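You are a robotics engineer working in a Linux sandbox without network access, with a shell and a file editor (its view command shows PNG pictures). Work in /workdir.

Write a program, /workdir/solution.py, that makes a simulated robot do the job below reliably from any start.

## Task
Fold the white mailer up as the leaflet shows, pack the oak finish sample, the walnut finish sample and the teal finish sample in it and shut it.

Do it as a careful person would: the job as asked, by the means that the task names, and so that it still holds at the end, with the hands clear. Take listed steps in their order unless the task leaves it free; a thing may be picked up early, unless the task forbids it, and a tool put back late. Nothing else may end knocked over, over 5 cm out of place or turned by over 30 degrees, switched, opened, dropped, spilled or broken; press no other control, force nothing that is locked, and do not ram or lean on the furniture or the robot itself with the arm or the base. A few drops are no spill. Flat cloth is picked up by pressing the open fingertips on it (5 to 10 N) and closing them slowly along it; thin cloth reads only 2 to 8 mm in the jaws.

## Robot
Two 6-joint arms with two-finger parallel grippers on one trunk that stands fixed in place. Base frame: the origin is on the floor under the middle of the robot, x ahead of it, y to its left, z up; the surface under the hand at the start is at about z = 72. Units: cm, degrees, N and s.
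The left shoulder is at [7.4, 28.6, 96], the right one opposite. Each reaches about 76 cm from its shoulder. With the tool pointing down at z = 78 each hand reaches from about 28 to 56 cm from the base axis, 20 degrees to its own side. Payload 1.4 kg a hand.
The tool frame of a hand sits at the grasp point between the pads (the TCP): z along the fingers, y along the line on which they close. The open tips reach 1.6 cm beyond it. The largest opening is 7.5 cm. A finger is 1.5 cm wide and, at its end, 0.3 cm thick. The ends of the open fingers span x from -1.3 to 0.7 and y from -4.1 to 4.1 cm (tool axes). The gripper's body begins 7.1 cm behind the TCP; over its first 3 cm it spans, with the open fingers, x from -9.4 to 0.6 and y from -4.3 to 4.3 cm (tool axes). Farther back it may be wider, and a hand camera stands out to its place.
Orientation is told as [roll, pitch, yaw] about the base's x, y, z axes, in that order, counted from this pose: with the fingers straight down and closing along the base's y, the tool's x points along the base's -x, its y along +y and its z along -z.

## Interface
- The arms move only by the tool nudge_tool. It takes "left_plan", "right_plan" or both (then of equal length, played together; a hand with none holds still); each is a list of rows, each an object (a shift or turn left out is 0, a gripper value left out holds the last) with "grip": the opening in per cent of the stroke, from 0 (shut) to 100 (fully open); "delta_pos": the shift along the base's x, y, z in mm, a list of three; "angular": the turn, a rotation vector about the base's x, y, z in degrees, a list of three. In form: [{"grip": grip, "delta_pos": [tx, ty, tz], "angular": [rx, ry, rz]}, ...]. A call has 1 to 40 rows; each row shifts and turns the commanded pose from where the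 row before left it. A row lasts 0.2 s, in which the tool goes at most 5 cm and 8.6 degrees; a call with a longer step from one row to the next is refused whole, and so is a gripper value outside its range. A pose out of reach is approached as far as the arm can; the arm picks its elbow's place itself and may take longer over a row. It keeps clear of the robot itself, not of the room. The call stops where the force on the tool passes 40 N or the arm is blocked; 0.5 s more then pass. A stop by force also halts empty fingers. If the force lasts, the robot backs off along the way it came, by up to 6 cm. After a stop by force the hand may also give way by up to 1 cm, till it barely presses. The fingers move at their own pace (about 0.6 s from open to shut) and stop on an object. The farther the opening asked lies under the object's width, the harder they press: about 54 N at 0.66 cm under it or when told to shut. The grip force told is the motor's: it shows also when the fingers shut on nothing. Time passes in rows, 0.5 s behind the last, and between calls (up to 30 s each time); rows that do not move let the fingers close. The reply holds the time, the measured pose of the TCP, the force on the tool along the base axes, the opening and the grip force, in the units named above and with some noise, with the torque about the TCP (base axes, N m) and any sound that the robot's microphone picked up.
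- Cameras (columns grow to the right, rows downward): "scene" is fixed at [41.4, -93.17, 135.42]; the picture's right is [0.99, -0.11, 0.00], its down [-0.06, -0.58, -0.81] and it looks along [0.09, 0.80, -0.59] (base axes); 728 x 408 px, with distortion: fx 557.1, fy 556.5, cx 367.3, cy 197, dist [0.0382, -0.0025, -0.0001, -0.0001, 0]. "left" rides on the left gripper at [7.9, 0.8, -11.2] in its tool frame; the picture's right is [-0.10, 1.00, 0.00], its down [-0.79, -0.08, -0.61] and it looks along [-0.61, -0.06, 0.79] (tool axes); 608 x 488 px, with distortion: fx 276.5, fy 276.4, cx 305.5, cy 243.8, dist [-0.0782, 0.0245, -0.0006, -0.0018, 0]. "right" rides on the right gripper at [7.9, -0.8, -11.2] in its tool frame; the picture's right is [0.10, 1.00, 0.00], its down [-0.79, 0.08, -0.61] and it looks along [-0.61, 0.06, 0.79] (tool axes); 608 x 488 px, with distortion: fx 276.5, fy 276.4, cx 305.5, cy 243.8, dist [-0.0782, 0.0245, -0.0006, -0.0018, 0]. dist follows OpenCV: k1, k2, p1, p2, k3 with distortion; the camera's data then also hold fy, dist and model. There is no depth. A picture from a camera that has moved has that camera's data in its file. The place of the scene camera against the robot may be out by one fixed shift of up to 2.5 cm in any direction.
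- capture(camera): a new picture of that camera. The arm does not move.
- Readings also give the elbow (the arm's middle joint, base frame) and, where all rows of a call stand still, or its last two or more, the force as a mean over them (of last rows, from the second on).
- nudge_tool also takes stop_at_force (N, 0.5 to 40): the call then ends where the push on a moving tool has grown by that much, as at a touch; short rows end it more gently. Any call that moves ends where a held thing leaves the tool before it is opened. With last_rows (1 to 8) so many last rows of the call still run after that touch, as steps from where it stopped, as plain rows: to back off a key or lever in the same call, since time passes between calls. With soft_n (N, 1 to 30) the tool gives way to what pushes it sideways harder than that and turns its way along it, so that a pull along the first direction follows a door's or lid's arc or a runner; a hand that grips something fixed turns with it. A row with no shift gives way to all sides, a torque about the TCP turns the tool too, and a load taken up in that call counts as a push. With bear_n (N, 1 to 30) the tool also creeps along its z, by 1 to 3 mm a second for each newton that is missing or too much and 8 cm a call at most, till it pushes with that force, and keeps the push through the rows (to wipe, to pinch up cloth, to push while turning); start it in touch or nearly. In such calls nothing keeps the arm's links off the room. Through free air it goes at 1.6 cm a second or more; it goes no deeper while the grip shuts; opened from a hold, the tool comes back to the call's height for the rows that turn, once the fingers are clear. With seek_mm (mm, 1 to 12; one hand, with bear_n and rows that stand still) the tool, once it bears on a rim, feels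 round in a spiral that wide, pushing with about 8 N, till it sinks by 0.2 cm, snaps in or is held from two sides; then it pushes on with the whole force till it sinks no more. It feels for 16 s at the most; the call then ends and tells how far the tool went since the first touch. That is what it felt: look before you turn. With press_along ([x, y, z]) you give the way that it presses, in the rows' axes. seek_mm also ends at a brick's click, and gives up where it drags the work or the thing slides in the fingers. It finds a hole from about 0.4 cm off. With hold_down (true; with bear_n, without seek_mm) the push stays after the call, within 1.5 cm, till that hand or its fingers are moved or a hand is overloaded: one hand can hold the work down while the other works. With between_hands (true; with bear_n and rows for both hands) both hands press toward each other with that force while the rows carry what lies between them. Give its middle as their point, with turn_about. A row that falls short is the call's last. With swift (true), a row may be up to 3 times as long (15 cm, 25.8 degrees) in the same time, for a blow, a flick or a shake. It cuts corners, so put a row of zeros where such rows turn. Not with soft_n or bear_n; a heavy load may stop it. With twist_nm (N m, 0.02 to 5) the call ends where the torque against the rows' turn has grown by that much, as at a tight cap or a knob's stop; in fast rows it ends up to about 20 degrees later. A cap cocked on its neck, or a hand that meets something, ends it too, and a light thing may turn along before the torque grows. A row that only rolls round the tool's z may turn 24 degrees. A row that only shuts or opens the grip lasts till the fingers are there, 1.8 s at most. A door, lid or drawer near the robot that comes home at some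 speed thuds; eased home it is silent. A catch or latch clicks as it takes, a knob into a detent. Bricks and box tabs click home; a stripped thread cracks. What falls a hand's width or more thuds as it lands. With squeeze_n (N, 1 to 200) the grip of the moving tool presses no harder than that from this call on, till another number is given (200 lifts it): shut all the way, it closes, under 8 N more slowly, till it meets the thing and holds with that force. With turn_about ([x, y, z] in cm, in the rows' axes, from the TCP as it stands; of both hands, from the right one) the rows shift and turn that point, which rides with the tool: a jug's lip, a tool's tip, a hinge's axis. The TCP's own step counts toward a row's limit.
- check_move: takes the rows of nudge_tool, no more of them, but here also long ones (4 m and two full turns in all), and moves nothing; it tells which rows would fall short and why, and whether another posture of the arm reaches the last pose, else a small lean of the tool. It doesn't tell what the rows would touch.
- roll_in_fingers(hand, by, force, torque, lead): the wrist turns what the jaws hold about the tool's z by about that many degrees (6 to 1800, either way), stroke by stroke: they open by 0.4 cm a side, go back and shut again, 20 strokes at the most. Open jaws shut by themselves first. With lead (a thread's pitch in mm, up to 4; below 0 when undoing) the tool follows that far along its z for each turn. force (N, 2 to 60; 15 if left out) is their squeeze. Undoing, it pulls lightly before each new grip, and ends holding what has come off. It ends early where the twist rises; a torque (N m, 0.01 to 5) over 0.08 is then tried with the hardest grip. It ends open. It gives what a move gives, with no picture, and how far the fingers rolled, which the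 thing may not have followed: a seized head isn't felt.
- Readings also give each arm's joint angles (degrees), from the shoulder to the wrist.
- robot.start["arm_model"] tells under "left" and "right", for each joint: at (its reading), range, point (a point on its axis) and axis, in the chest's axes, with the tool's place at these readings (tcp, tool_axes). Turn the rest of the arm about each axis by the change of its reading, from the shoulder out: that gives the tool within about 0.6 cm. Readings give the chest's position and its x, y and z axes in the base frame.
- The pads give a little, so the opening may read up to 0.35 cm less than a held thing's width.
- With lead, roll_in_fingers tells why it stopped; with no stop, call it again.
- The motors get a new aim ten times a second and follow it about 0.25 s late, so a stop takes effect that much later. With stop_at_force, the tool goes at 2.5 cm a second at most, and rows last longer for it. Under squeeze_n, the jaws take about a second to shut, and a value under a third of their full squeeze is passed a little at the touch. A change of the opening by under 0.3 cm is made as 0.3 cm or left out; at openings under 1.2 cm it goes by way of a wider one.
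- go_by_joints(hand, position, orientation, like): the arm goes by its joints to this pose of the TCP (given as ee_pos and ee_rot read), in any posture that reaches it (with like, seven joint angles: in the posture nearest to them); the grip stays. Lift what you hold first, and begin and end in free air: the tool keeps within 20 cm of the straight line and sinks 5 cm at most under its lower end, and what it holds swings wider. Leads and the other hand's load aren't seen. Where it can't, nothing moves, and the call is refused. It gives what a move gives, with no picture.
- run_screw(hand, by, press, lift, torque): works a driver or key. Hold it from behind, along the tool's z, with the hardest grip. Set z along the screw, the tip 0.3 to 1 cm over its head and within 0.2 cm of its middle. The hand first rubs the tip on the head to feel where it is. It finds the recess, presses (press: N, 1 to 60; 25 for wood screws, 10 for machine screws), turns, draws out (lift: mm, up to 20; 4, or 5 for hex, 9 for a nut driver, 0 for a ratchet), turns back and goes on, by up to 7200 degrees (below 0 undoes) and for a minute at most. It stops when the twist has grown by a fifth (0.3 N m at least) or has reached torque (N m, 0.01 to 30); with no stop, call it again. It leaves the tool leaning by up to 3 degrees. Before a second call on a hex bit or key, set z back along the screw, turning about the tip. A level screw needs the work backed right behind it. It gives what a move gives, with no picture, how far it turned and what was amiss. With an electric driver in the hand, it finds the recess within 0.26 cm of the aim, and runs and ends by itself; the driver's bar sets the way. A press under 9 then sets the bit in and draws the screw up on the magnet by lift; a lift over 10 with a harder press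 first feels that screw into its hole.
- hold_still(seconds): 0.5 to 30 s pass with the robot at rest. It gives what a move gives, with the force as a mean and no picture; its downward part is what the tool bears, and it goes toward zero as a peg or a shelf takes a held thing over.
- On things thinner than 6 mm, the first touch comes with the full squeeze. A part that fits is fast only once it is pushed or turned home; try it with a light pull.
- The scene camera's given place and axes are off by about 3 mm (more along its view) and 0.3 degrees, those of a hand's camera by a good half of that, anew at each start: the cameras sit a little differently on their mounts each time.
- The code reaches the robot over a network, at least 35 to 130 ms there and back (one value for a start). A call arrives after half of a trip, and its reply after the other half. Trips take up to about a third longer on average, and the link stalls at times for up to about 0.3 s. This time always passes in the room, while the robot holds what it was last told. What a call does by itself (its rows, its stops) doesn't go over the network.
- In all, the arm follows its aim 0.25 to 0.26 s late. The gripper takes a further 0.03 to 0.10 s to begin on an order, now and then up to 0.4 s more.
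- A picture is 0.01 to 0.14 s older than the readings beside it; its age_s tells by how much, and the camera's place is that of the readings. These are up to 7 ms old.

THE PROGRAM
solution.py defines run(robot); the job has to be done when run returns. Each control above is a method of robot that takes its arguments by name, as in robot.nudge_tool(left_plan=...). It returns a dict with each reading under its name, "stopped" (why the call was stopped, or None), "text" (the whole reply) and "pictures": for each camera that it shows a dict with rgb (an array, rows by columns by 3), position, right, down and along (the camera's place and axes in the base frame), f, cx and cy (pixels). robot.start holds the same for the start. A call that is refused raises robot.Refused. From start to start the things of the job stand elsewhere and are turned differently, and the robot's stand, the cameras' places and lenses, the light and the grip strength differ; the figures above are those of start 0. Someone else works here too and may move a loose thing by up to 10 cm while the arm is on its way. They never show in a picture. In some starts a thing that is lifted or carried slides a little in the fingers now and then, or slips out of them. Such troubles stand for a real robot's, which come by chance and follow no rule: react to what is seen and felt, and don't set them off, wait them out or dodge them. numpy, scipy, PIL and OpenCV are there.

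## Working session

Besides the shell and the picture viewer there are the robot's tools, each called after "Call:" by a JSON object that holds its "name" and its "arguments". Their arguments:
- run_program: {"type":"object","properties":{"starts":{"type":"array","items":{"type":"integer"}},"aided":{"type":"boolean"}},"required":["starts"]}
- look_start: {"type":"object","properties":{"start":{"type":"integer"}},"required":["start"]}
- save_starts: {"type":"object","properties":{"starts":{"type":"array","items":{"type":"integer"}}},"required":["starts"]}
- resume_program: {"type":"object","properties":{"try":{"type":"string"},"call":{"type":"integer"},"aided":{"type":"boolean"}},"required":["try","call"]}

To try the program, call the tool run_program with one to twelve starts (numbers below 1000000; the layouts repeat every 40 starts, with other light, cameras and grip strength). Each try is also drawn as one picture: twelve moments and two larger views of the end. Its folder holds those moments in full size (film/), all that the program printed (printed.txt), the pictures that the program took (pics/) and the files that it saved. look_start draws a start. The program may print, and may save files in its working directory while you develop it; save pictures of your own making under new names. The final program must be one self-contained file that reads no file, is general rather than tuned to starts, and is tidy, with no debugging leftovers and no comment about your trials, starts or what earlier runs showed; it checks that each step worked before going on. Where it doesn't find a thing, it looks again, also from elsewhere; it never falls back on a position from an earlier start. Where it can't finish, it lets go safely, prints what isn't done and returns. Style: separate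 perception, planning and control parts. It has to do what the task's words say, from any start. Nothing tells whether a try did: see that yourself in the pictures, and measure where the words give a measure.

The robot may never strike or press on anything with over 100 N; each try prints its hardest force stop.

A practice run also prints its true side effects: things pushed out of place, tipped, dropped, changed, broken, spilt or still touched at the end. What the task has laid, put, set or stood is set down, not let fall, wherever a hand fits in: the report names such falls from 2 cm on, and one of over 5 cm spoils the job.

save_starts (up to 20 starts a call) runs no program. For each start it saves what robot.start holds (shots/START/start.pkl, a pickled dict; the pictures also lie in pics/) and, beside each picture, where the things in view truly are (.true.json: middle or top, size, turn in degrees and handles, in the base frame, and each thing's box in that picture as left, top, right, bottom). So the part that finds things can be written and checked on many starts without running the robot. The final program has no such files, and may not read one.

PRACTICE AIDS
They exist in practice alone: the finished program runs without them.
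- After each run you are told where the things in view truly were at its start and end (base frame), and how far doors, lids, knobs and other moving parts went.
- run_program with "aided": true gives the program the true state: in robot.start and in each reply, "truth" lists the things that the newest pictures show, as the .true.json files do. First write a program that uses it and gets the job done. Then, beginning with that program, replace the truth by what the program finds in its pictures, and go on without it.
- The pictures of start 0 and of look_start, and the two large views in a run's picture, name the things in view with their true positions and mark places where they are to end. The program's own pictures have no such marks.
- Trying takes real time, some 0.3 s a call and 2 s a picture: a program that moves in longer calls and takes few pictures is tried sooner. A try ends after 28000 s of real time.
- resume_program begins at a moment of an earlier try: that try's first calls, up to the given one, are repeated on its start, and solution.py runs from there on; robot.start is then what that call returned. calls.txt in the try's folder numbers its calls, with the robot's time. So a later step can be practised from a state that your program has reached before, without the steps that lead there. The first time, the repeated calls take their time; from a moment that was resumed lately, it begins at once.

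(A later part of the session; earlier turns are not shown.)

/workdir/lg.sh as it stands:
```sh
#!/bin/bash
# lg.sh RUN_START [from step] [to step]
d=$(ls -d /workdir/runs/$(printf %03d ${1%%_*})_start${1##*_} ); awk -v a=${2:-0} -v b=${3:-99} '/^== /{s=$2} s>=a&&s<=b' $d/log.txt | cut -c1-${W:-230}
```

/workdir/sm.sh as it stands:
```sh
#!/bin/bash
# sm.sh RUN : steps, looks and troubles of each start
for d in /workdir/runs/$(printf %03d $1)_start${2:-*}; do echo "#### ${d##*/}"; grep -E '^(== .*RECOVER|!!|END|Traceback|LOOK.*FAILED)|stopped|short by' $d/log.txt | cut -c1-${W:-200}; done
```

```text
truly, at the end (base frame, cm): white mailer middle [41.1, 7.5, 72.1], turned -88.0 degrees; oak finish sample middle [41.7, 6.6, 76.3], turned 2.0 degrees; white mailer inside top [41.5, 7.5, 72.3], turned -88.0 degrees; walnut finish sample middle [41.6, 6.3, 73.1], turned 2.0 degrees; teal finish sample middle [41.8, 6.6, 74.7], turned 2.0 degrees; white mailer left wall top middle [40.8, 17.0, 78.7], turned to 80.6 degrees (shut 90.0, open 0.0); white mailer right wall top middle [41.4, -2.0, 78.7], turned to 82.0 degrees (shut 90.0, open 0.0); white mailer left lid wing middle [41.0, 16.2, 76.0], turned to 89.3 degrees (shut 90.0, open 0.0); white mailer left inner wall middle [40.8, 16.6, 75.6], turned to 98.7 degrees (shut 90.0, open 0.0); white mailer right lid wing middle [41.4, -1.0, 76.0], turned to 95.5 degrees (shut 90.0, open 0.0); white mailer left outer wall middle [40.8, 17.3, 75.4], turned to 89.6 degrees (shut 90.0, open 0.0); white mailer right inner wall middle [41.4, -1.7, 75.5], turned to 97.3 degrees (shut 90.0, open 0.0); white mailer right outer wall middle [41.4, -2.4, 75.4], turned to 89.6 degrees (shut 90.0, open 0.0); white mailer lid middle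 [41.1, 7.5, 78.4], turned to 91.2 degrees (shut 90.0, open 0.0); white mailer front wall middle [35.4, 7.3, 75.4], turned to 89.2 degrees (shut 90.0, open 0.0); white mailer tuck flap middle [35.7, 7.3, 75.3], turned to 88.4 degrees (shut 90.0, open 0.0)
truly, parts that move: white mailer front wall turns from 90 (shut) to 0 (open) degrees: 0 at the start, 0 to 127.9 on the way, 89.2 at the end; white mailer right outer wall turns from 90 (shut) to 0 (open) degrees: -0 at the start, -0.2 to 90.4 on the way, 89.6 at the end; white mailer right front ear turns from 90 (shut) to 0 (open) degrees: -0 at the start, -0 to 150.2 on the way, 89.5 at the end; white mailer right wall top turns from 90 (shut) to 0 (open) degrees: 0 at the start, 0 to 98.2 on the way, 82 at the end; white mailer back wall turns from 90 (shut) to 0 (open) degrees: -0 at the start, -0 to 157.7 on the way, 91.2 at the end; white mailer right back ear turns from 90 (shut) to 0 (open) degrees: 0 at the start, -63.6 to 154.7 on the way, 89.5 at the end; white mailer right inner wall turns from 90 (shut) to 0 (open) degrees: 0 at the start, 0 to 108.7 on the way, 97.3 at the end; white mailer left front ear turns from 90 (shut) to 0 (open) degrees: -0 at the start, -0 to 150.4 on the way, 89.5 at the end
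The mailer is folded, packed and shut.

start 47: the program ran to its end; ended at 731 s after 419 calls; force stops 0; side effects: none; picture: runs/094_start47/film.png
truly, at the start (base frame, cm): white mailer middle [41.3, 7.2, 72.1], turned -119.0 degrees; oak finish sample middle [55.7, -22.5, 74.2], turned 111.0 degrees; white mailer inside top [41.6, 7.0, 72.3], turned -119.0 degrees; walnut finish sample middle [47.3, -25.7, 74.2], turned 111.0 degrees; teal finish sample middle [38.9, -28.9, 74.2], turned 111.0 degrees; white mailer right inner wall middle [31.5, -10.5, 72.1], turned to 0.0 degrees (shut 90.0, open 0.0); white mailer right front ear middle [27.8, 0.9, 72.1], turned to -0.0 degrees (shut 90.0, open 0.0); white mailer right wall top middle [33.2, -7.5, 72.1], turned to 0.0 degrees (shut 90.0, open 0.0); sample board middle [47.3, -25.7, 72.7], turned 111.0 degrees; white mailer front wall middle [33.5, 11.4, 72.1], turned to 0.0 degrees (shut 90.0, open 0.0); white mailer right outer wall middle [34.9, -4.3, 72.1], turned to -0.0 degrees (shut 90.0, open 0.0); white mailer right back ear middle [43.1, -7.6, 72.1], turned to 0.0 degrees (shut 90.0, open 0.0); white mailer right lid wing middle [51.4, -11.1, 72.1], turned to 0.0 degrees (shut 90.0, open 0.0); white mailer back wall middle [49.1, 2.8, 72.1], turned to -0.0 degrees (shut 90.0, open 0.0); white mailer left front ear middle [39.4, 21.9, 72.1], turned to -0.0 degrees (shut 90.0, open 0.0); white mailer left outer wall middle [47.6, 18.6, 72.1], turned to -0.0 degrees (shut 90.0, open 0.0)
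truly, at the end (base frame, cm): white mailer middle [42.0, 6.9, 72.1], turned -91.0 degrees; oak finish sample middle [42.2, 6.1, 76.3], turned -1.0 degrees; white mailer inside top [42.4, 6.9, 72.3], turned -91.0 degrees; walnut finish sample middle [41.7, 6.0, 73.1], turned -1.0 degrees; teal finish sample middle [42.2, 6.2, 74.7], turned 179.0 degrees; white mailer left wall top middle [42.1, 16.4, 78.7], turned to 81.0 degrees (shut 90.0, open 0.0); white mailer right wall top middle [41.8, -2.6, 78.7], turned to 81.4 degrees (shut 90.0, open 0.0); white mailer left lid wing middle [42.2, 15.6, 76.0], turned to 89.7 degrees (shut 90.0, open 0.0); white mailer left inner wall middle [42.1, 16.0, 75.6], turned to 98.3 degrees (shut 90.0, open 0.0); white mailer left outer wall middle [42.2, 16.7, 75.4], turned to 89.6 degrees (shut 90.0, open 0.0); white mailer right lid wing middle [42.0, -1.6, 76.0], turned to 94.5 degrees (shut 90.0, open 0.0); white mailer right inner wall middle [41.9, -2.3, 75.6], turned to 97.9 degrees (shut 90.0, open 0.0); white mailer right outer wall middle [41.8, -3.0, 75.4], turned to 89.6 degrees (shut 90.0, open 0.0); white mailer lid middle [42.0, 6.9, 78.4], turned to 91.2 degrees (shut 90.0, open 0.0); white mailer front wall middle [36.3, 7.0, 75.4], turned to 89.2 degrees (shut 90.0, open 0.0); white mailer tuck flap middle [36.6, 7.0, 75.3], turned to 88.4 degrees (shut 90.0, open 0.0)
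truly, parts that move: white mailer right inner wall turns from 90 (shut) to 0 (open) degrees: 0 at the start, 0 to 107 on the way, 97.9 at the end; white mailer right front ear turns from 90 (shut) to 0 (open) degrees: -0 at the start, -0 to 150.8 on the way, 89.5 at the end; white mailer right wall top turns from 90 (shut) to 0 (open) degrees: 0 at the start, 0 to 98.1 on the way, 81.4 at the end; white mailer front wall turns from 90 (shut) to 0 (open) degrees: 0 at the start, -0.3 to 130.4 on the way, 89.2 at the end; white mailer right outer wall turns from 90 (shut) to 0 (open) degrees: -0 at the start, -0.2 to 90.4 on the way, 89.6 at the end; white mailer right back ear turns from 90 (shut) to 0 (open) degrees: 0 at the start, -50.2 to 158.7 on the way, 89.5 at the end; white mailer right lid wing turns from 90 (shut) to 0 (open) degrees: 0 at the start, 0 to 159.2 on the way, 94.5 at the end; white mailer back wall turns from 90 (shut) to 0 (open) degrees: -0 at the start, -0 to 153.8 on the way, 91.2 at the end
The mailer is folded, packed and shut.

start 48: the program ran to its end; ended at 627 s after 355 calls; force stops 0; side effects: none; picture: runs/094_start48/film.png
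truly, at the start (base frame, cm): white mailer middle [40.8, 13.3, 72.1], turned -117.0 degrees; oak finish sample middle [34.9, -23.5, 74.2], turned -108.0 degrees; white mailer inside top [41.1, 13.1, 72.3], turned -117.0 degrees; walnut finish sample middle [43.4, -26.3, 74.2], turned -108.0 degrees; teal finish sample middle [52.0, -29.1, 74.2], turned -108.0 degrees; white mailer right front ear middle [27.5, 6.7, 72.1], turned to -0.0 degrees (shut 90.0, open 0.0); white mailer front wall middle [32.9, 17.4, 72.1], turned to 0.0 degrees (shut 90.0, open 0.0); white mailer right outer wall middle [34.8, 1.7, 72.1], turned to -0.0 degrees (shut 90.0, open 0.0); white mailer right wall top middle [33.1, -1.5, 72.1], turned to 0.0 degrees (shut 90.0, open 0.0); sample board middle [43.4, -26.3, 72.7], turned -108.0 degrees; white mailer right inner wall middle [31.5, -4.6, 72.1], turned to 0.0 degrees (shut 90.0, open 0.0); white mailer right back ear middle [43.1, -1.4, 72.1], turned to 0.0 degrees (shut 90.0, open 0.0); white mailer back wall middle [48.7, 9.2, 72.1], turned to -0.0 degrees (shut 90.0, open 0.0); white mailer left front ear middle [38.5, 28.0, 72.1], turned to -0.0 degrees (shut 90.0, open 0.0); white mailer left outer wall middle [46.8, 25.0, 72.1], turned to -0.0 degrees (shut 90.0, open 0.0); white mailer right lid wing middle [51.4, -4.6, 72.1], turned to 0.0 degrees (shut 90.0, open 0.0)
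truly, at the end (base frame, cm): white mailer middle [41.4, 6.0, 72.1], turned -89.0 degrees; oak finish sample middle [41.8, 5.0, 73.1], turned -179.0 degrees; white mailer inside top [41.8, 6.0, 72.3], turned -89.0 degrees; walnut finish sample middle [41.8, 5.1, 74.7], turned -179.0 degrees; teal finish sample middle [42.0, 5.2, 76.3], turned -179.0 degrees; white mailer left wall top middle [41.3, 15.5, 78.7], turned to 81.2 degrees (shut 90.0, open 0.0); white mailer right wall top middle [41.5, -3.5, 78.7], turned to 80.8 degrees (shut 90.0, open 0.0); white mailer left lid wing middle [41.4, 14.7, 76.0], turned to 91.3 degrees (shut 90.0, open 0.0); white mailer left inner wall middle [41.3, 15.1, 75.6], turned to 98.1 degrees (shut 90.0, open 0.0); white mailer left outer wall middle [41.3, 15.9, 75.4], turned to 89.6 degrees (shut 90.0, open 0.0); white mailer right lid wing middle [41.6, -2.5, 76.0], turned to 95.3 degrees (shut 90.0, open 0.0); white mailer right inner wall middle [41.5, -3.1, 75.6], turned to 98.5 degrees (shut 90.0, open 0.0); white mailer right outer wall middle [41.5, -3.8, 75.4], turned to 89.6 degrees (shut 90.0, open 0.0); white mailer lid middle [41.4, 6.0, 78.4], turned to 91.3 degrees (shut 90.0, open 0.0); white mailer front wall middle [35.7, 5.9, 75.4], turned to 89.2 degrees (shut 90.0, open 0.0); white mailer tuck flap middle [36.0, 5.9, 75.3], turned to 88.3 degrees (shut 90.0, open 0.0)
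truly, parts that move: white mailer right front ear turns from 90 (shut) to 0 (open) degrees: -0 at the start, -0 to 150.7 on the way, 89.5 at the end; white mailer front wall turns from 90 (shut) to 0 (open) degrees: 0 at the start, -0.1 to 125.5 on the way, 89.2 at the end; white mailer right outer wall turns from 90 (shut) to 0 (open) degrees: -0 at the start, -0.2 to 90.4 on the way, 89.6 at the end; white mailer right wall top turns from 90 (shut) to 0 (open) degrees: 0 at the start, 0 to 98 on the way, 80.8 at the end; white mailer right inner wall turns from 90 (shut) to 0 (open) degrees: 0 at the start, 0 to 110.5 on the way, 98.5 at the end; white mailer right back ear turns from 90 (shut) to 0 (open) degrees: 0 at the start, -53.8 to 152.9 on the way, 89.5 at the end; white mailer back wall turns from 90 (shut) to 0 (open) degrees: -0 at the start, -0 to 154.8 on the way, 91.2 at the end; white mailer left front ear turns from 90 (shut) to 0 (open) degrees: -0 at the start, -0 to 151.6 on the way, 89.5 at the end
The mailer is folded, packed and shut.

start 50: the program ran to its end; ended at 647 s after 366 calls; force stops 0; side effects: none; picture: runs/094_start50/film.png
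truly, at the start (base frame, cm): white mailer middle [38.2, 2.1, 72.1], turned -117.0 degrees; oak finish sample middle [36.5, -31.7, 74.2], turned -69.0 degrees; white mailer inside top [38.6, 1.9, 72.3], turned -117.0 degrees; walnut finish sample middle [44.9, -28.5, 74.2], turned -69.0 degrees; teal finish sample middle [53.3, -25.4, 74.2], turned -69.0 degrees; white mailer front wall middle [30.3, 6.1, 72.1], turned to 0.0 degrees (shut 90.0, open 0.0); white mailer right front ear middle [25.0, -4.6, 72.1], turned to -0.0 degrees (shut 90.0, open 0.0); white mailer left front ear middle [35.8, 16.8, 72.1], turned to -0.0 degrees (shut 90.0, open 0.0); white mailer right outer wall middle [32.3, -9.6, 72.1], turned to -0.0 degrees (shut 90.0, open 0.0); white mailer right wall top middle [30.7, -12.8, 72.1], turned to 0.0 degrees (shut 90.0, open 0.0); white mailer left outer wall middle [44.2, 13.8, 72.1], turned to -0.0 degrees (shut 90.0, open 0.0); white mailer back wall middle [46.2, -1.9, 72.1], turned to -0.0 degrees (shut 90.0, open 0.0); white mailer right inner wall middle [29.1, -15.9, 72.1], turned to 0.0 degrees (shut 90.0, open 0.0); sample board middle [44.9, -28.5, 72.7], turned -69.0 degrees; white mailer right back ear middle [40.6, -12.6, 72.1], turned to 0.0 degrees (shut 90.0, open 0.0); white mailer left wall top middle [45.8, 17.0, 72.1], turned to 0.0 degrees (shut 90.0, open 0.0)
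truly, at the end (base frame, cm): white mailer middle [42.5, 6.9, 72.1], turned -88.0 degrees; oak finish sample middle [42.5, 5.8, 73.1], turned 2.0 degrees; white mailer inside top [42.9, 6.9, 72.3], turned -88.0 degrees; walnut finish sample middle [42.5, 5.7, 74.7], turned 2.0 degrees; teal finish sample middle [42.2, 5.9, 76.3], turned 2.0 degrees; white mailer left wall top middle [42.2, 16.4, 78.7], turned to 80.9 degrees (shut 90.0, open 0.0); white mailer right wall top middle [42.7, -2.7, 78.7], turned to 89.0 degrees (shut 90.0, open 0.0); white mailer right front ear middle [39.6, -2.7, 75.3], turned to 89.5 degrees (shut 90.0, open 0.0); white mailer left lid wing middle [42.4, 15.5, 76.0], turned to 91.7 degrees (shut 90.0, open 0.0); white mailer left inner wall middle [42.3, 16.0, 75.6], turned to 98.4 degrees (shut 90.0, open 0.0); white mailer left outer wall middle [42.2, 16.7, 75.4], turned to 89.6 degrees (shut 90.0, open 0.0); white mailer right lid wing middle [42.8, -1.5, 76.0], turned to 97.6 degrees (shut 90.0, open 0.0); white mailer right outer wall middle [42.8, -3.0, 75.4], turned to 89.6 degrees (shut 90.0, open 0.0); white mailer right inner wall middle [42.7, -2.3, 75.5], turned to 90.4 degrees (shut 90.0, open 0.0); white mailer lid middle [42.5, 6.9, 78.4], turned to 91.3 degrees (shut 90.0, open 0.0); white mailer front wall middle [36.8, 6.7, 75.4], turned to 89.2 degrees (shut 90.0, open 0.0)
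truly, parts that move: white mailer front wall turns from 90 (shut) to 0 (open) degrees: 0 at the start, -0.1 to 129.2 on the way, 89.2 at the end; white mailer right front ear turns from 90 (shut) to 0 (open) degrees: -0 at the start, -0 to 150.5 on the way, 89.5 at the end; white mailer left front ear turns from 90 (shut) to 0 (open) degrees: -0 at the start, -0 to 151.1 on the way, 89.5 at the end; white mailer right outer wall turns from 90 (shut) to 0 (open) degrees: -0 at the start, -0.2 to 90.4 on the way, 89.6 at the end; white mailer right wall top turns from 90 (shut) to 0 (open) degrees: 0 at the start, 0 to 98.3 on the way, 89 at the end; white mailer left outer wall turns from 90 (shut) to 0 (open) degrees: -0 at the start, -0.2 to 90.4 on the way, 89.6 at the end; white mailer back wall turns from 90 (shut) to 0 (open) degrees: -0 at the start, -0 to 154.5 on the way, 91.2 at the end; white mailer right inner wall turns from 90 (shut) to 0 (open) degrees: 0 at the start, 0 to 109.9 on the way, 90.4 at the end
The mailer is folded, packed and shut.

start 55: the program ran to its end; ended at 722 s after 416 calls; force stops 0; side effects: none; picture: runs/094_start55/film.png
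truly, at the start (base frame, cm): white mailer middle [45.0, 8.2, 72.1], turned -75.0 degrees; oak finish sample middle [45.1, -27.5, 74.2], turned -80.0 degrees; white mailer inside top [45.4, 8.3, 72.3], turned -75.0 degrees; walnut finish sample middle [54.0, -26.0, 74.2], turned -80.0 degrees; teal finish sample middle [62.9, -24.5, 74.2], turned -80.0 degrees; white mailer front wall middle [36.4, 5.8, 72.1], turned to 0.0 degrees (shut 90.0, open 0.0); white mailer left front ear middle [33.4, 17.5, 72.1], turned to -0.0 degrees (shut 90.0, open 0.0); white mailer right front ear middle [39.7, -5.7, 72.1], turned to -0.0 degrees (shut 90.0, open 0.0); white mailer left outer wall middle [41.6, 20.8, 72.1], turned to -0.0 degrees (shut 90.0, open 0.0); white mailer left wall top middle [40.7, 24.3, 72.1], turned to 0.0 degrees (shut 90.0, open 0.0); white mailer right outer wall middle [48.4, -4.5, 72.1], turned to -0.0 degrees (shut 90.0, open 0.0); white mailer left inner wall middle [39.7, 27.7, 72.1], turned to 0.0 degrees (shut 90.0, open 0.0); white mailer right wall top middle [49.4, -8.0, 72.1], turned to 0.0 degrees (shut 90.0, open 0.0); white mailer right inner wall middle [50.3, -11.4, 72.1], turned to 0.0 degrees (shut 90.0, open 0.0); white mailer back wall middle [53.6, 10.5, 72.1], turned to -0.0 degrees (shut 90.0, open 0.0); white mailer left back ear middle [50.4, 22.0, 72.1], turned to 0.0 degrees (shut 90.0, open 0.0)
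truly, at the end (base frame, cm): white mailer middle [42.6, 7.5, 72.1], turned -89.0 degrees; oak finish sample middle [42.5, 6.5, 73.1], turned -179.0 degrees; white mailer inside top [43.0, 7.5, 72.3], turned -89.0 degrees; walnut finish sample middle [69.0, -25.5, 74.0], turned -105.0 degrees; teal finish sample middle [75.0, -24.8, 72.8], turned -100.0 degrees; white mailer left lid wing middle [46.0, 16.2, 84.2], turned to 90.3 degrees (shut 90.0, open 0.0); white mailer left wall top middle [42.5, 17.0, 78.7], turned to 79.6 degrees (shut 90.0, open 0.0); white mailer tuck flap middle [48.9, 7.6, 92.5], turned to 0.0 degrees (shut 90.0, open 0.0); white mailer left inner wall middle [42.5, 16.6, 75.6], turned to 99.6 degrees (shut 90.0, open 0.0); white mailer left outer wall middle [42.5, 17.3, 75.4], turned to 89.7 degrees (shut 90.0, open 0.0); white mailer right lid wing middle [48.7, -3.6, 84.2], turned to 0.1 degrees (shut 90.0, open 0.0); white mailer lid middle [48.6, 7.5, 84.1], turned to -1.3 degrees (shut 90.0, open 0.0); white mailer left back ear middle [45.7, 17.0, 75.3], turned to 89.5 degrees (shut 90.0, open 0.0); white mailer front wall middle [36.9, 7.4, 75.4], turned to 89.3 degrees (shut 90.0, open 0.0); white mailer right wall top middle [42.8, -2.1, 78.7], turned to 81.1 degrees (shut 90.0, open 0.0); white mailer right outer wall middle [42.8, -2.4, 75.4], turned to 89.6 degrees (shut 90.0, open 0.0)
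truly, parts that move: white mailer front wall turns from 90 (shut) to 0 (open) degrees: 0 at the start, 0 to 133.9 on the way, 89.3 at the end; white mailer left front ear turns from 90 (shut) to 0 (open) degrees: -0 at the start, -0 to 151.1 on the way, 89.5 at the end; white mailer right front ear turns from 90 (shut) to 0 (open) degrees: -0 at the start, -0 to 150 on the way, 89.5 at the end; white mailer left outer wall turns from 90 (shut) to 0 (open) degrees: -0 at the start, -0.2 to 90.4 on the way, 89.7 at the end; white mailer left wall top turns from 90 (shut) to 0 (open) degrees: 0 at the start, 0 to 98.3 on the way, 79.6 at the end; white mailer right outer wall turns from 90 (shut) to 0 (open) degrees: -0 at the start, -0.2 to 90.4 on the way, 89.6 at the end; white mailer left inner wall turns from 90 (shut) to 0 (open) degrees: 0 at the start, 0 to 109.4 on the way, 99.6 at the end; white mailer right wall top turns from 90 (shut) to 0 (open) degrees: 0 at the start, 0 to 98.2 on the way, 81.1 at the end

start 56: the program ran to its end; ended at 647 s after 351 calls; force stops 0; side effects: none; picture: runs/094_start56/film.png
truly, at the start (base frame, cm): white mailer middle [39.1, 12.3, 72.1], turned -73.0 degrees; oak finish sample middle [35.1, -24.7, 74.2], turned -74.0 degrees; white mailer inside top [39.5, 12.4, 72.3], turned -73.0 degrees; walnut finish sample middle [43.8, -22.2, 74.2], turned -74.0 degrees; teal finish sample middle [52.4, -19.7, 74.2], turned -74.0 degrees; white mailer front wall middle [30.7, 9.8, 72.1], turned to 0.0 degrees (shut 90.0, open 0.0); sample board middle [43.8, -22.2, 72.7], turned -74.0 degrees; white mailer right front ear middle [34.2, -1.7, 72.1], turned to -0.0 degrees (shut 90.0,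 open 0.0); white mailer right outer wall middle [42.9, -0.2, 72.1], turned to -0.0 degrees (shut 90.0, open 0.0); white mailer left front ear middle [27.3, 21.3, 72.1], turned to -0.0 degrees (shut 90.0, open 0.0); white mailer right wall top middle [44.0, -3.6, 72.1], turned to 0.0 degrees (shut 90.0, open 0.0); white mailer back wall middle [47.7, 14.9, 72.1], turned to -0.0 degrees (shut 90.0, open 0.0); white mailer left outer wall middle [35.3, 24.9, 72.1], turned to -0.0 degrees (shut 90.0, open 0.0); white mailer right inner wall middle [45.0, -7.0, 72.1], turned to 0.0 degrees (shut 90.0, open 0.0); white mailer right back ear middle [51.0, 3.4, 72.1], turned to 0.0 degrees (shut 90.0, open 0.0); white mailer left wall top middle [34.3, 28.3, 72.1], turned to 0.0 degrees (shut 90.0, open 0.0)
truly, at the end (base frame, cm): white mailer middle [41.5, 7.3, 72.1], turned -88.0 degrees; oak finish sample middle [41.9, 6.0, 73.1], turned -178.0 degrees; white mailer inside top [41.9, 7.3, 72.3], turned -88.0 degrees; walnut finish sample middle [42.2, 6.1, 74.7], turned -179.0 degrees; teal finish sample middle [42.1, 6.3, 76.3], turned -178.0 degrees; white mailer left wall top middle [41.2, 16.8, 78.7], turned to 88.6 degrees (shut 90.0, open 0.0); white mailer right wall top middle [41.7, -2.2, 78.7], turned to 81.1 degrees (shut 90.0, open 0.0); white mailer left lid wing middle [41.3, 16.0, 76.0], turned to 89.1 degrees (shut 90.0, open 0.0); white mailer left outer wall middle [41.2, 17.1, 75.4], turned to 89.6 degrees (shut 90.0, open 0.0); white mailer left inner wall middle [41.2, 16.4, 75.5], turned to 90.8 degrees (shut 90.0, open 0.0); white mailer right lid wing middle [41.8, -1.3, 76.0], turned to 93.7 degrees (shut 90.0, open 0.0); white mailer right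 inner wall middle [41.7, -1.9, 75.6], turned to 98.2 degrees (shut 90.0, open 0.0); white mailer right outer wall middle [41.7, -2.6, 75.4], turned to 89.6 degrees (shut 90.0, open 0.0); white mailer lid middle [41.5, 7.3, 78.4], turned to 91.3 degrees (shut 90.0, open 0.0); white mailer front wall middle [35.8, 7.1, 75.4], turned to 89.2 degrees (shut 90.0, open 0.0); white mailer tuck flap middle [36.1, 7.1, 75.3], turned to 88.4 degrees (shut 90.0, open 0.0)
truly, parts that move: white mailer front wall turns from 90 (shut) to 0 (open) degrees: 0 at the start, 0 to 131.7 on the way, 89.2 at the end; white mailer right front ear turns from 90 (shut) to 0 (open) degrees: -0 at the start, -0 to 150 on the way, 89.5 at the end; white mailer right outer wall turns from 90 (shut) to 0 (open) degrees: -0 at the start, -0.2 to 90.4 on the way, 89.6 at the end; white mailer left front ear turns from 90 (shut) to 0 (open) degrees: -0 at the start, -0 to 151.4 on the way, 89.5 at the end; white mailer right wall top turns from 90 (shut) to 0 (open) degrees: 0 at the start, 0 to 98.1 on the way, 81.1 at the end; white mailer back wall turns from 90 (shut) to 0 (open) degrees: -0 at the start, -0 to 153.7 on the way, 91.2 at the end; white mailer left outer wall turns from 90 (shut) to 0 (open) degrees: -0 at the start, -0.3 to 90.4 on the way, 89.6 at the end; white mailer right inner wall turns from 90 (shut) to 0 (open) degrees: 0 at the start, 0 to 106.4 on the way, 98.2 at the end
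The mailer is folded, packed and shut.

start 57: the program ran to its end; ended at 683 s after 383 calls; force stops 0; side effects: none; picture: runs/094_start57/film.png
truly, at the start (base frame, cm): white mailer middle [29.3, 15.9, 72.1], turned -51.0 degrees; oak finish sample middle [29.0, -17.0, 74.2], turned -73.0 degrees; white mailer inside top [29.6, 16.2, 72.3], turned -51.0 degrees; walnut finish sample middle [37.6, -14.4, 74.2], turned -73.0 degrees; teal finish sample middle [46.2, -11.8, 74.2], turned -73.0 degrees; sample board middle [37.6, -14.4, 72.7], turned -73.0 degrees; white mailer back wall middle [36.3, 21.5, 72.1], turned to -0.0 degrees (shut 90.0, open 0.0); white mailer right back ear middle [43.7, 12.0, 72.1], turned to 0.0 degrees (shut 90.0, open 0.0); white mailer right outer wall middle [37.5, 5.7, 72.1], turned to -0.0 degrees (shut 90.0, open 0.0); white mailer lid middle [43.1, 26.9, 72.1], turned to -0.0 degrees (shut 90.0, open 0.0); white mailer right wall top middle [39.8, 2.9, 72.1], turned to 0.0 degrees (shut 90.0, open 0.0); white mailer right lid wing middle [50.1, 18.3, 72.1], turned to 0.0 degrees (shut 90.0, open 0.0); white mailer front wall middle [22.4, 10.4, 72.1], turned to 0.0 degrees (shut 90.0, open 0.0); white mailer right inner wall middle [42.0, 0.1, 72.1], turned to 0.0 degrees (shut 90.0, open 0.0); white mailer right front ear middle [30.0, 1.1, 72.1], turned to -0.0 degrees (shut 90.0, open 0.0); white mailer left back ear middle [28.7, 30.8, 72.1], turned to 0.0 degrees (shut 90.0, open 0.0)
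truly, at the end (base frame, cm): white mailer middle [41.4, 8.9, 72.1], turned -90.0 degrees; oak finish sample middle [41.8, 7.8, 73.1], turned -179.0 degrees; white mailer inside top [41.8, 8.9, 72.3], turned -90.0 degrees; walnut finish sample middle [42.0, 7.9, 74.7], turned -179.0 degrees; teal finish sample middle [42.0, 7.8, 76.3], turned 180.0 degrees; white mailer left wall top middle [41.4, 18.4, 78.7], turned to 81.0 degrees (shut 90.0, open 0.0); white mailer right wall top middle [41.5, -0.6, 78.7], turned to 83.4 degrees (shut 90.0, open 0.0); white mailer left lid wing middle [41.5, 17.5, 76.0], turned to 91.8 degrees (shut 90.0, open 0.0); white mailer left inner wall middle [41.4, 18.0, 75.6], turned to 98.2 degrees (shut 90.0, open 0.0); white mailer left outer wall middle [41.4, 18.8, 75.4], turned to 89.6 degrees (shut 90.0, open 0.0); white mailer right lid wing middle [41.6, 0.4, 76.0], turned to 95.4 degrees (shut 90.0, open 0.0); white mailer right outer wall middle [41.5, -0.9, 75.4], turned to 89.6 degrees (shut 90.0, open 0.0); white mailer right inner wall middle [41.5, -0.2, 75.5], turned to 95.9 degrees (shut 90.0, open 0.0); white mailer lid middle [41.5, 8.9, 78.4], turned to 91.3 degrees (shut 90.0, open 0.0); white mailer front wall middle [35.7, 8.9, 75.4], turned to 89.3 degrees (shut 90.0, open 0.0); white mailer tuck flap middle [36.0, 8.9, 75.3], turned to 88.3 degrees (shut 90.0, open 0.0)
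truly, parts that move: white mailer back wall turns from 90 (shut) to 0 (open) degrees: -0 at the start, -0 to 153.7 on the way, 91.1 at the end; white mailer right back ear turns from 90 (shut) to 0 (open) degrees: 0 at the start, -49.7 to 155.7 on the way, 89.5 at the end; white mailer right outer wall turns from 90 (shut) to 0 (open) degrees: -0 at the start, -1.4 to 90.4 on the way, 89.6 at the end; white mailer lid turns from 90 (shut) to 0 (open) degrees: -0 at the start, -4.7 to 91.3 on the way, 91.3 at the end; white mailer right wall top turns from 90 (shut) to 0 (open) degrees: 0 at the start, 0 to 98.1 on the way, 83.4 at the end; white mailer right lid wing turns from 90 (shut) to 0 (open) degrees: 0 at the start, -1 to 161.2 on the way, 95.4 at the end; white mailer front wall turns from 90 (shut) to 0 (open) degrees: 0 at the start, -0.5 to 128.2 on the way, 89.3 at the end; white mailer right inner wall turns from 90 (shut) to 0 (open) degrees: 0 at the start, 0 to 109.7 on the way, 95.9 at the end
The mailer is folded, packed and shut.
```

```bash
cd /workdir
rm -rf src_bak_k; cp -r src src_bak_k; W=170 ./sm.sh 94
```

```text
#### 094_start41
END t 615 cpu 22 bw=91 fw=90 lbe=90 rbe=89 rfe=90 low=90 lwt=81 riw=98 row=89 rwt=82 lfe=89 liw=99 lw=93 lid=91 rw=95 tuck=88
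#### 094_start42
!! TROUBLE the front wall stands at -0 degrees
== 3 RECOVER call 85
LOOK 22 right FAILED [40.7 13.9 82.1] B[3.5 0. -0.3] tilt64 base 61/? bw 0/64
!! TROUBLE the front wall stands at 0 degrees
== 3 RECOVER call 112
LOOK 27 right FAILED [41. 16.6 83.6] B[3.5 -0. -0.2] tilt64 base 60/? bw 0/64
END t 800 cpu 35 bw=91 fw=90 lbe=90 rbe=90 rfe=90 low=90 lwt=89 riw=98 row=89 rwt=82 lfe=90 liw=91 lw=95 lid=90 rw=96 tuck=89
#### 094_start44
88#58 lift_edge:1218 R[-9.2 -3.4 0.9]l13e[-0.6 -0.1 -0.] o7.5 L[9.9 -0.1 1.1]l57e[-0.4 -0.1 0.7] tilt3 stopped in row 8 (right hand): the arm was blocked (hand on somethi
!! TROUBLE stopped in row 8 (right hand): the arm was blocked (hand on something outside); the commanded pose is now the measured one
== 2 RECOVER call 58
107#68 withdraw:1056 R[-4.1 -13.6 18.]l22e[2.9 -1.6 -1.] o7.5 tilt5 right hand out of reach, approached as far as the arm can: row 14 (row 14: the arm can't take that pos
LOOK 20 right FAILED [39.2 12.2 75.4] B[1.1 0.4 1.4] bw 62/62 fw 12/12
164#97 fold_fron:1246 R[-10.7 -2.9 2.1]l38e[-0.7 0.6 -0.7] fw=15 tilt3 stopped in row 5 (right hand): the arm was blocked (hand on something outside); the commanded pose 
!! TROUBLE stopped in row 5 (right hand): the arm was blocked (hand on something outside); the commanded pose is now the measured one
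== 3 RECOVER call 97
173#102 withdraw:1056 R[-4.8 -13.5 18.5]l23e[2.2 -1.5 -0.5] o7.5 right hand out of reach, approached as far as the arm can: row 15 (row 15: the arm can't take that pose f
175#103 withdraw:1054 R[-7.2 -11.8 18.6]l21e[-2.2 1.7 0.] o7.5 stopped in row 2 (right hand): the arm was blocked; the commanded pose is now the measured one
205#118 fold_fron:1246 R[-11.3 -3.8 2.9]l36e[-1.4 -0.3 0.2] bw=64 fw=18 B[0.5 0.4 1.4] tilt5 stopped in row 5 (right hand): the arm was blocked (hand on something outside
!! TROUBLE stopped in row 5 (right hand): the arm was blocked (hand on something outside); the commanded pose is now the measured one
== 3 RECOVER call 118
213#123 withdraw:1056 R[-7.4 -11.7 17.7]l24e[-0.4 0.3 -1.3] o7.5 right hand out of reach, approached as far as the arm can: row 13 (row 13: the arm can't take that pose f
215#124 withdraw:1054 R[-7.8 -11.3 16.5]l24e[-0.5 0.4 -1.1] o7.5 stopped in row 2 (right hand): the arm was blocked; the commanded pose is now the measured one
245#139 fold_fron:1246 R[-10. -3.7 3.4]l38e[-0.1 -0.2 0.7] fw=34 B[0.6 1. 0.8] tilt4 stopped in row 5 (right hand): the arm was blocked (hand on something outside); the c
!! TROUBLE stopped in row 5 (right hand): the arm was blocked (hand on something outside); the commanded pose is now the measured one
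255#144 withdraw:1056 R[-7.7 -10.8 17.2]l23e[-0.7 1.2 -1.8] o7.5 stopped in row 17 (right hand): the arm was blocked; the commanded pose is now the measured one right han
256#145 withdraw:1054 R[-8.8 -9.8 13.]l20e[-1.1 1. -4.2] o7.5 stopped in row 2 (right hand): the arm was blocked; the commanded pose is now the measured one
END t 270 cpu 18 bw=66 fw=26
#### 094_start46
END t 647 cpu 23 bw=91 fw=89 lbe=90 rbe=90 rfe=90 low=90 lwt=80 riw=98 row=89 rwt=82 lfe=90 liw=99 lw=89 lid=91 rw=96 tuck=88
#### 094_start47
!! TROUBLE a pose is out of reach
== 17 RECOVER call 263
!! TROUBLE a pose is out of reach
== 17 RECOVER call 277
514#295 pack:1637 R[-2.2 -17.1 9.3]l29 stopped in row 5 (right hand): the held thing left the tool; the commanded pose is now the measured one
!! TROUBLE the walnut sample slipped out of the fingers
== 17 RECOVER call 296
END t 729 cpu 38 bw=91 fw=88 lbe=89 rbe=89 rfe=90 low=90 lwt=81 riw=99 row=90 rwt=80 lfe=89 liw=100 lw=90 lid=91 rw=95 tuck=88
#### 094_start48
595#343 tuck_in:1773 L[-1. -0.5 12.3]l24 o4.0 lid=37 tuck=121 stopped in row 1 (left hand): the held thing left the tool; the commanded pose is now the measured one
END t 626 cpu 23 bw=91 fw=88 lbe=89 rbe=90 rfe=90 low=90 lwt=81 riw=98 row=89 rwt=80 lfe=90 liw=98 lw=91 lid=91 rw=95 tuck=88
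#### 094_start50
END t 646 cpu 24 bw=91 fw=90 lbe=91 rbe=90 rfe=89 low=90 lwt=80 riw=90 row=90 rwt=90 lfe=89 liw=98 lw=92 lid=90 rw=98 tuck=89
#### 094_start51
END t 656 cpu 25 bw=91 fw=88 lbe=89 rbe=89 rfe=90 low=90 lwt=79 riw=98 row=89 rwt=80 lfe=89 liw=99 lw=93 lid=91 rw=94 tuck=88
#### 094_start55
!! TROUBLE the oak sample could not be picked up
== 17 RECOVER call 284
!! TROUBLE the oak sample could not be picked up
== 17 RECOVER call 345
!! TROUBLE the walnut sample was not found
== 19 RECOVER call 393
!! TROUBLE the walnut sample was not found
== 19 RECOVER call 416
END t 722 cpu 34 bw=90 fw=89 lbe=89 rbe=89 rfe=89 low=90 lwt=79 riw=99 row=90 rwt=80 lfe=89 liw=100 lw=90 lid=-2
#### 094_start56
616#340 tuck_in:1773 L[-1.1 -0.6 12.3]l23 o4.0 lid=38 tuck=121 stopped in row 1 (left hand): the held thing left the tool; the commanded pose is now the measured one
END t 646 cpu 26 bw=91 fw=88 lbe=89 rbe=89 rfe=90 low=90 lwt=89 riw=99 row=89 rwt=80 lfe=89 liw=90 lw=89 lid=91 rw=94 tuck=88
#### 094_start57
651#372 tuck_in:1773 L[-1.4 -0.5 11.8]l25 o4.1 lid=37 tuck=127 B[-0.6 0.1 0.7] stopped in row 2 (left hand): the held thing left the tool; the commanded pose is now the m
END t 682 cpu 27 bw=91 fw=88 lbe=90 rbe=89 lid=91 rfe=90 low=90 lwt=81 riw=97 row=89 rwt=83 lfe=89 liw=100 lw=92 rw=96 tuck=88
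#### 094_start60
!! TROUBLE the front wall stands at 0 degrees
== 3 RECOVER call 98
LOOK 25 right FAILED [40.3 16.4 82.6] B[3.3 0. -0.2] tilt62 base 60/? bw 0/62
!! TROUBLE the teal sample is not seen in the mailer
== 21 RECOVER call 359
650#378 close_in:1665 R[-1.8 -0.9 12.]l25e[-0.4 -1.3 0.6] o7.5 right hand out of reach, approached as far as the arm can: row 8 (row 8: the arm would meet the other arm; 
!! TROUBLE a pose was out of reach
== 21 RECOVER call 378
666#391 close_in:1665 R[-1.7 -0.2 11.9]l26e[-0.2 -0.6 0.5] o7.5 right hand out of reach, approached as far as the arm can: row 5 (row 5: the arm would meet the other arm;
!! TROUBLE a pose was out of reach
== 21 RECOVER call 391
END t 666 cpu 38 bw=89 fw=89 low=89 lbe=90 rbe=90 rfe=91 lwt=81 riw=101 row=90 rwt=79 lfe=89 liw=99 lw=90 lid=-2
```

```bash
cd /workdir && W=165 ./lg.sh 94_44 2 3 | tail -75 | head -62
```

```text
141#88 stand_bac:1188 R[11.9 -3.2 9.1]l45e[1. 0.3 1.5] bw=124 B[8.9 0.3 0.2] tilt125
141#89 stand_bac:1188 R[12.3 -3.2 7.8]l44e[0.8 0.3 1.1] bw=130 B[9.4 0.3 0.2] tilt131
151#91 stand_bac:1190 R[0.6 -3.4 11.5]l49 bw=76 B[4.3 0.2 0.2] tilt77
154#92 stand_bac:1191 L[5.9 0.2 12.9]l50 bw=73 B[4. 0.3 0.2] tilt73
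158#93 stand_bac:1193 L[0.2 0.1 1.5]l23e[-0.2 0.1 0.8] R[-9.8 -3. 0.8]l42e[-0.3 0.5 -0.1] bw=62 fw=4 B[1.3 0.5 1.3] tilt9
161#94 stand_bac:1195 L[0.7 -0. 0.4]l23 fw=12 B[1.8 0.4 1.4]
== 3 fold_front_wall call 94
LOOK 20 right FAILED [39.2 12.2 75.4] B[1.1 0.4 1.4] bw 62/62 fw 12/12
162#96 fold_fron:1245 R[-11. -2.9 -0.1]l40e[-0.8 0.6 -0.9] fw=8
164#97 fold_fron:1246 R[-10.7 -2.9 2.1]l38e[-0.7 0.6 -0.7] fw=15 tilt3 stopped in row 5 (right hand): the arm was blocked (hand on something outside); the commanded 
!! TROUBLE stopped in row 5 (right hand): the arm was blocked (hand on something outside); the commanded pose is now the measured one
== 3 RECOVER call 97
165#98 let_go:1355 R[-10.5 -3. 2.2]l39 fw=16 B[1.4 0.5 2.] tilt3
167#99 let_go:1356 R[-10.9 -3. 1.9]l38 o3.0 fw=25 B[1.9 0.5 2.5] tilt2
168#100 let_go:1357 R[-12.8 -2.9 8.4]l41e[1. -0.4 0.9] o3.0 fw=12
170#101 withdraw:1054 R[-11.7 -10.3 18.1]l44e[1.1 -0.3 1.1] o3.0
173#102 withdraw:1056 R[-4.8 -13.5 18.5]l23e[2.2 -1.5 -0.5] o7.5 right hand out of reach, approached as far as the arm can: row 15 (row 15: the arm can't take that p
175#103 withdraw:1054 R[-7.2 -11.8 18.6]l21e[-2.2 1.7 0.] o7.5 stopped in row 2 (right hand): the arm was blocked; the commanded pose is now the measured one
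176#104 withdraw:1054 R[-7. -12. 19.5]l22e[0.3 -0.2 0.9] o7.5
178#105 withdraw:1056 R[-6.7 -12.3 19.7]l21e[0.3 -0.3 0.7] o7.5
179#106 let_go:1355 L[-0. -0.4 0.7]l23
180#107 let_go:1356 L[-0.7 -0.4 1.2]l25e[-0.7 -0.1 0.5] o3.0
182#108 let_go:1357 L[1.6 -0.3 6.6]l24 o3.0
184#109 withdraw:1054 L[-4.9 10. 26.8]l24 o3.0
188#110 withdraw:1056 L[-7.1 11.9 18.9]l10 o7.5
LOOK 21 left share 0.96 score 127 [39.6 14.3 78.2] B[-0. 0.3 -0.3] base 0/? bw 62/? fw 12/12 lid -1/?
LOOK 22 right share 0.98 score 206 [39.7 14.3 78.2] B[-0.1 0.4 -0.3] base 0/? bw 61/? fw 12/12 lid -1/?
== 2 stand_back_wall call 112
== 3 fold_front_wall call 112
195#113 fold_fron:1239 L[-2. -0.1 11.3]l22 R[-16.9 -5.1 12.5]l14
196#114 fold_fron:1241 L[1.1 -0.2 2.]l22
199#115 fold_fron:1242 L[1.1 -0.1 0.4]l22
202#116 fold_fron:1244 R[-12.5 -3.5 0.5]l39e[-1. -0. 0.2] fw=10
203#117 fold_fron:1245 R[-12.4 -3.4 0.2]l37e[-2.2 0.1 -0.6]
205#118 fold_fron:1246 R[-11.3 -3.8 2.9]l36e[-1.4 -0.3 0.2] bw=64 fw=18 B[0.5 0.4 1.4] tilt5 stopped in row 5 (right hand): the arm was blocked (hand on something ou
!! TROUBLE stopped in row 5 (right hand): the arm was blocked (hand on something outside); the commanded pose is now the measured one
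== 3 RECOVER call 118
206#119 let_go:1355 R[-11. -4. 3.1]l37 fw=21 tilt4
207#120 let_go:1356 R[-11.3 -3.9 3.]l36 o3.0 fw=32 B[0.9 0.3 2.6] tilt3
208#121 let_go:1357 R[-13. -3.4 9.3]l39e[1.2 -0.1 0.9] o3.0 fw=16
210#122 withdraw:1054 R[-11.7 -10.2 18.5]l42e[1.3 -0.2 1.5] o3.0
213#123 withdraw:1056 R[-7.4 -11.7 17.7]l24e[-0.4 0.3 -1.3] o7.5 right hand out of reach, approached as far as the arm can: row 13 (row 13: the arm can't take that p
215#124 withdraw:1054 R[-7.8 -11.3 16.5]l24e[-0.5 0.4 -1.1] o7.5 stopped in row 2 (right hand): the arm was blocked; the commanded pose is now the measured one
216#125 withdraw:1054 R[-7.1 -12. 19.1]l28e[0.8 -0.7 2.1] o7.5
218#126 withdraw:1056 R[-6.6 -12.6 21.5]l26e[0.4 -0.6 2.5] o7.5
219#127 let_go:1355 L[1.4 -0.5 0.6]l22
220#128 let_go:1356 L[0.6 -0.5 1.1]l24e[-0.9 -0.1 0.5] o3.0
222#129 let_go:1357 L[3.2 -0.3 6.5]l22 o3.0
224#130 withdraw:1054 L[-4.8 10. 26.9]l22 o3.0
228#131 withdraw:1056 L[-7. 11.9 18.8]l10 o7.5
LOOK 23 left share 0.97 score 134 [40. 15.4 81.2] B[-0. 0.4 -0.3] base 0/? bw 64/? fw 16/16 lid -1/0
LOOK 24 right share 0.98 score 196 [40.4 15.6 81.2] B[-0.3 0.8 -0.4] base 1/? bw 62/? fw 16/16 lid -1/0
== 2 stand_back_wall call 133
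== 3 fold_front_wall call 133
235#134 fold_fron:1239 L[-2.1 0.1 11.5]l22 R[-16.2 -5.5 12.6]l15e[0.8 -0.5 0.6]
237#135 fold_fron:1241 L[1.1 -0.2 1.9]l22
239#136 fold_fron:1242 L[1. -0.1 0.3]l21
242#137 fold_fron:1244 R[-12.1 -3.5 0.4]l39e[-0.6 -0. 0.1]
243#138 fold_fron:1245 R[-12. -3.5 0.2]l37e[-1.8 -0. -0.6]
245#139 fold_fron:1246 R[-10. -3.7 3.4]l38e[-0.1 -0.2 0.7] fw=34 B[0.6 1. 0.8] tilt4 stopped in row 5 (right hand): the arm was blocked (hand on something outside); 
!! TROUBLE stopped in row 5 (right hand): the arm was blocked (hand on something outside); the commanded pose is now the measured one
246#140 let_go:1355 R[-9.8 -3.8 3.5]l39 tilt4
```

```bash
cd /workdir && ls -l --time-style=full-iso runs/094_start*/film.png runs/089_start4*/film.png | awk '{print $7,$9}'; uptime; W=150 ./lg.sh 94_42 2 3 | grep -v lift_edge | cut -c1-140 | sed -n '10,44p'
```

```text
00:00:00.000000000 runs/089_start40/film.png
00:00:00.000000000 runs/089_start41/film.png
00:00:00.000000000 runs/089_start43/film.png
00:00:00.000000000 runs/089_start45/film.png
00:00:00.000000000 runs/089_start49/film.png
00:00:00.000000000 runs/094_start41/film.png
00:00:00.000000000 runs/094_start42/film.png
00:00:00.000000000 runs/094_start44/film.png
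00:00:00.000000000 runs/094_start46/film.png
00:00:00.000000000 runs/094_start47/film.png
00:00:00.000000000 runs/094_start48/film.png
00:00:00.000000000 runs/094_start50/film.png
00:00:00.000000000 runs/094_start51/film.png
00:00:00.000000000 runs/094_start55/film.png
00:00:00.000000000 runs/094_start56/film.png
00:00:00.000000000 runs/094_start57/film.png
00:00:00.000000000 runs/094_start60/film.png
 17:27:56 up 1 day,  9:47,  0 users,  load average: 0.00, 0.00, 0.00
98#66 stand_bac:1188 R[7.5 -3.3 11.3]l46e[0.2 0.2 0.9] bw=100 B[6.6 -0.1 -0.5] tilt100
98#67 stand_bac:1188 R[9.7 -3.4 10.4]l46e[0.5 0.1 1.2] bw=111 B[7.7 -0.1 0.1] tilt112
99#68 stand_bac:1188 R[11.7 -3.5 9.6]l45e[1. 0. 1.8] bw=122 B[8.7 -0.1 0.1] tilt123
100#69 stand_bac:1188 R[12.5 -3.4 8.1]l44e[1. 0.1 1.3] bw=130 B[9.3 -0.1 0.1] tilt131
110#71 stand_bac:1190 R[0.6 -3.1 11.5]l48 bw=77 B[4.4 -0.1 0.1] tilt77
112#72 stand_bac:1191 L[5.6 0.2 13.]l50 bw=73 B[4. -0. -0.5] tilt73
117#73 stand_bac:1193 L[-0.1 -0.2 1.5]l23e[-0.5 -0.2 0.7] R[-9.8 -3.1 1.]l42e[-0.3 0.4 0.1] bw=62 fw=2 B[1.4 -0.1 0.1] tilt8
120#74 stand_bac:1195 L[0.9 -0.1 0.4]l22 fw=0 B[2.3 0. 0.7]
== 3 fold_front_wall call 74
LOOK 18 right share 0.90 score 35 [40.1 12.5 83.8] B[1.1 -0.4 -2.] bw 63/62 fw 11/0
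121#76 fold_fron:1245 R[-10. -3.5 1.4]l43e[0.2 -0. 0.6]
122#77 fold_fron:1246 R[-7.5 -4.3 5.9]l46e[2.4 -0.8 3.1]
124#78 fold_fron:1246 R[-5.7 -3.5 4.6]l32
124#79 fold_fron:1246 R[-4.4 -3.4 4.6]l33
125#80 fold_fron:1246 R[-3.2 -3.6 4.2]l35
126#81 fold_fron:1246 R[-2.4 -3.6 3.3]l38
127#82 fold_fron:1246 R[-2.3 -3.5 2.9]l38
148#84 fold_fron:1248 R[-15.1 -2. 16.9]l10 o7.5
LOOK 19 right share 0.96 score 122 [40.6 13.6 82.] B[0. -0.1 -0.3] bw 59/62 fw -0/0
!! TROUBLE the front wall stands at -0 degrees
== 3 RECOVER call 85
150#86 withdraw:1054 R[-16.1 -9.9 17.2]l14 o7.5
152#87 withdraw:1056 R[-7.1 -12. 19.4]l27 o7.5
154#88 let_go:1355 L[-1.5 -0.1 0.7]l23
156#89 let_go:1356 L[-2. -0. 1.1]l24e[-0.6 0.1 0.7] o3.0 B[0.3 -0.1 -0.3]
157#90 let_go:1357 L[0. 0.1 6.5]l23e[-0.4 0.4 -0.] o3.0
160#91 withdraw:1054 L[-5.1 9.9 27.]l23 o3.0
164#92 withdraw:1056 L[-6.9 12.3 18.9]l10 o7.5
LOOK 20 left share 0.96 score 168 [40.7 13.9 82.] B[0.1 0. -0.3] base -0/? bw 62/? fw -0/? lid 1/?
LOOK 21 right share 0.97 score 171 [40.7 13.9 82.1] B[0.1 0. -0.3] base -0/? bw 61/? fw -0/? lid 1/?
== 2 stand_back_wall call 94
172#95 stand_bac:1176 L[5.6 0.4 5.4]l7 R[-14. -3.4 13.7]l10
177#96 stand_bac:1177 L[10.4 0.1 0.4]l55 bw=64 B[3.5 0. -0.3] tilt64
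LOOK 22 right FAILED [40.7 13.9 82.1] B[3.5 0. -0.3] tilt64 base 61/? bw 0/64
180#98 stand_bac:1180 R[0.6 -3.4 11.8]l49 bw=66 tilt67
```

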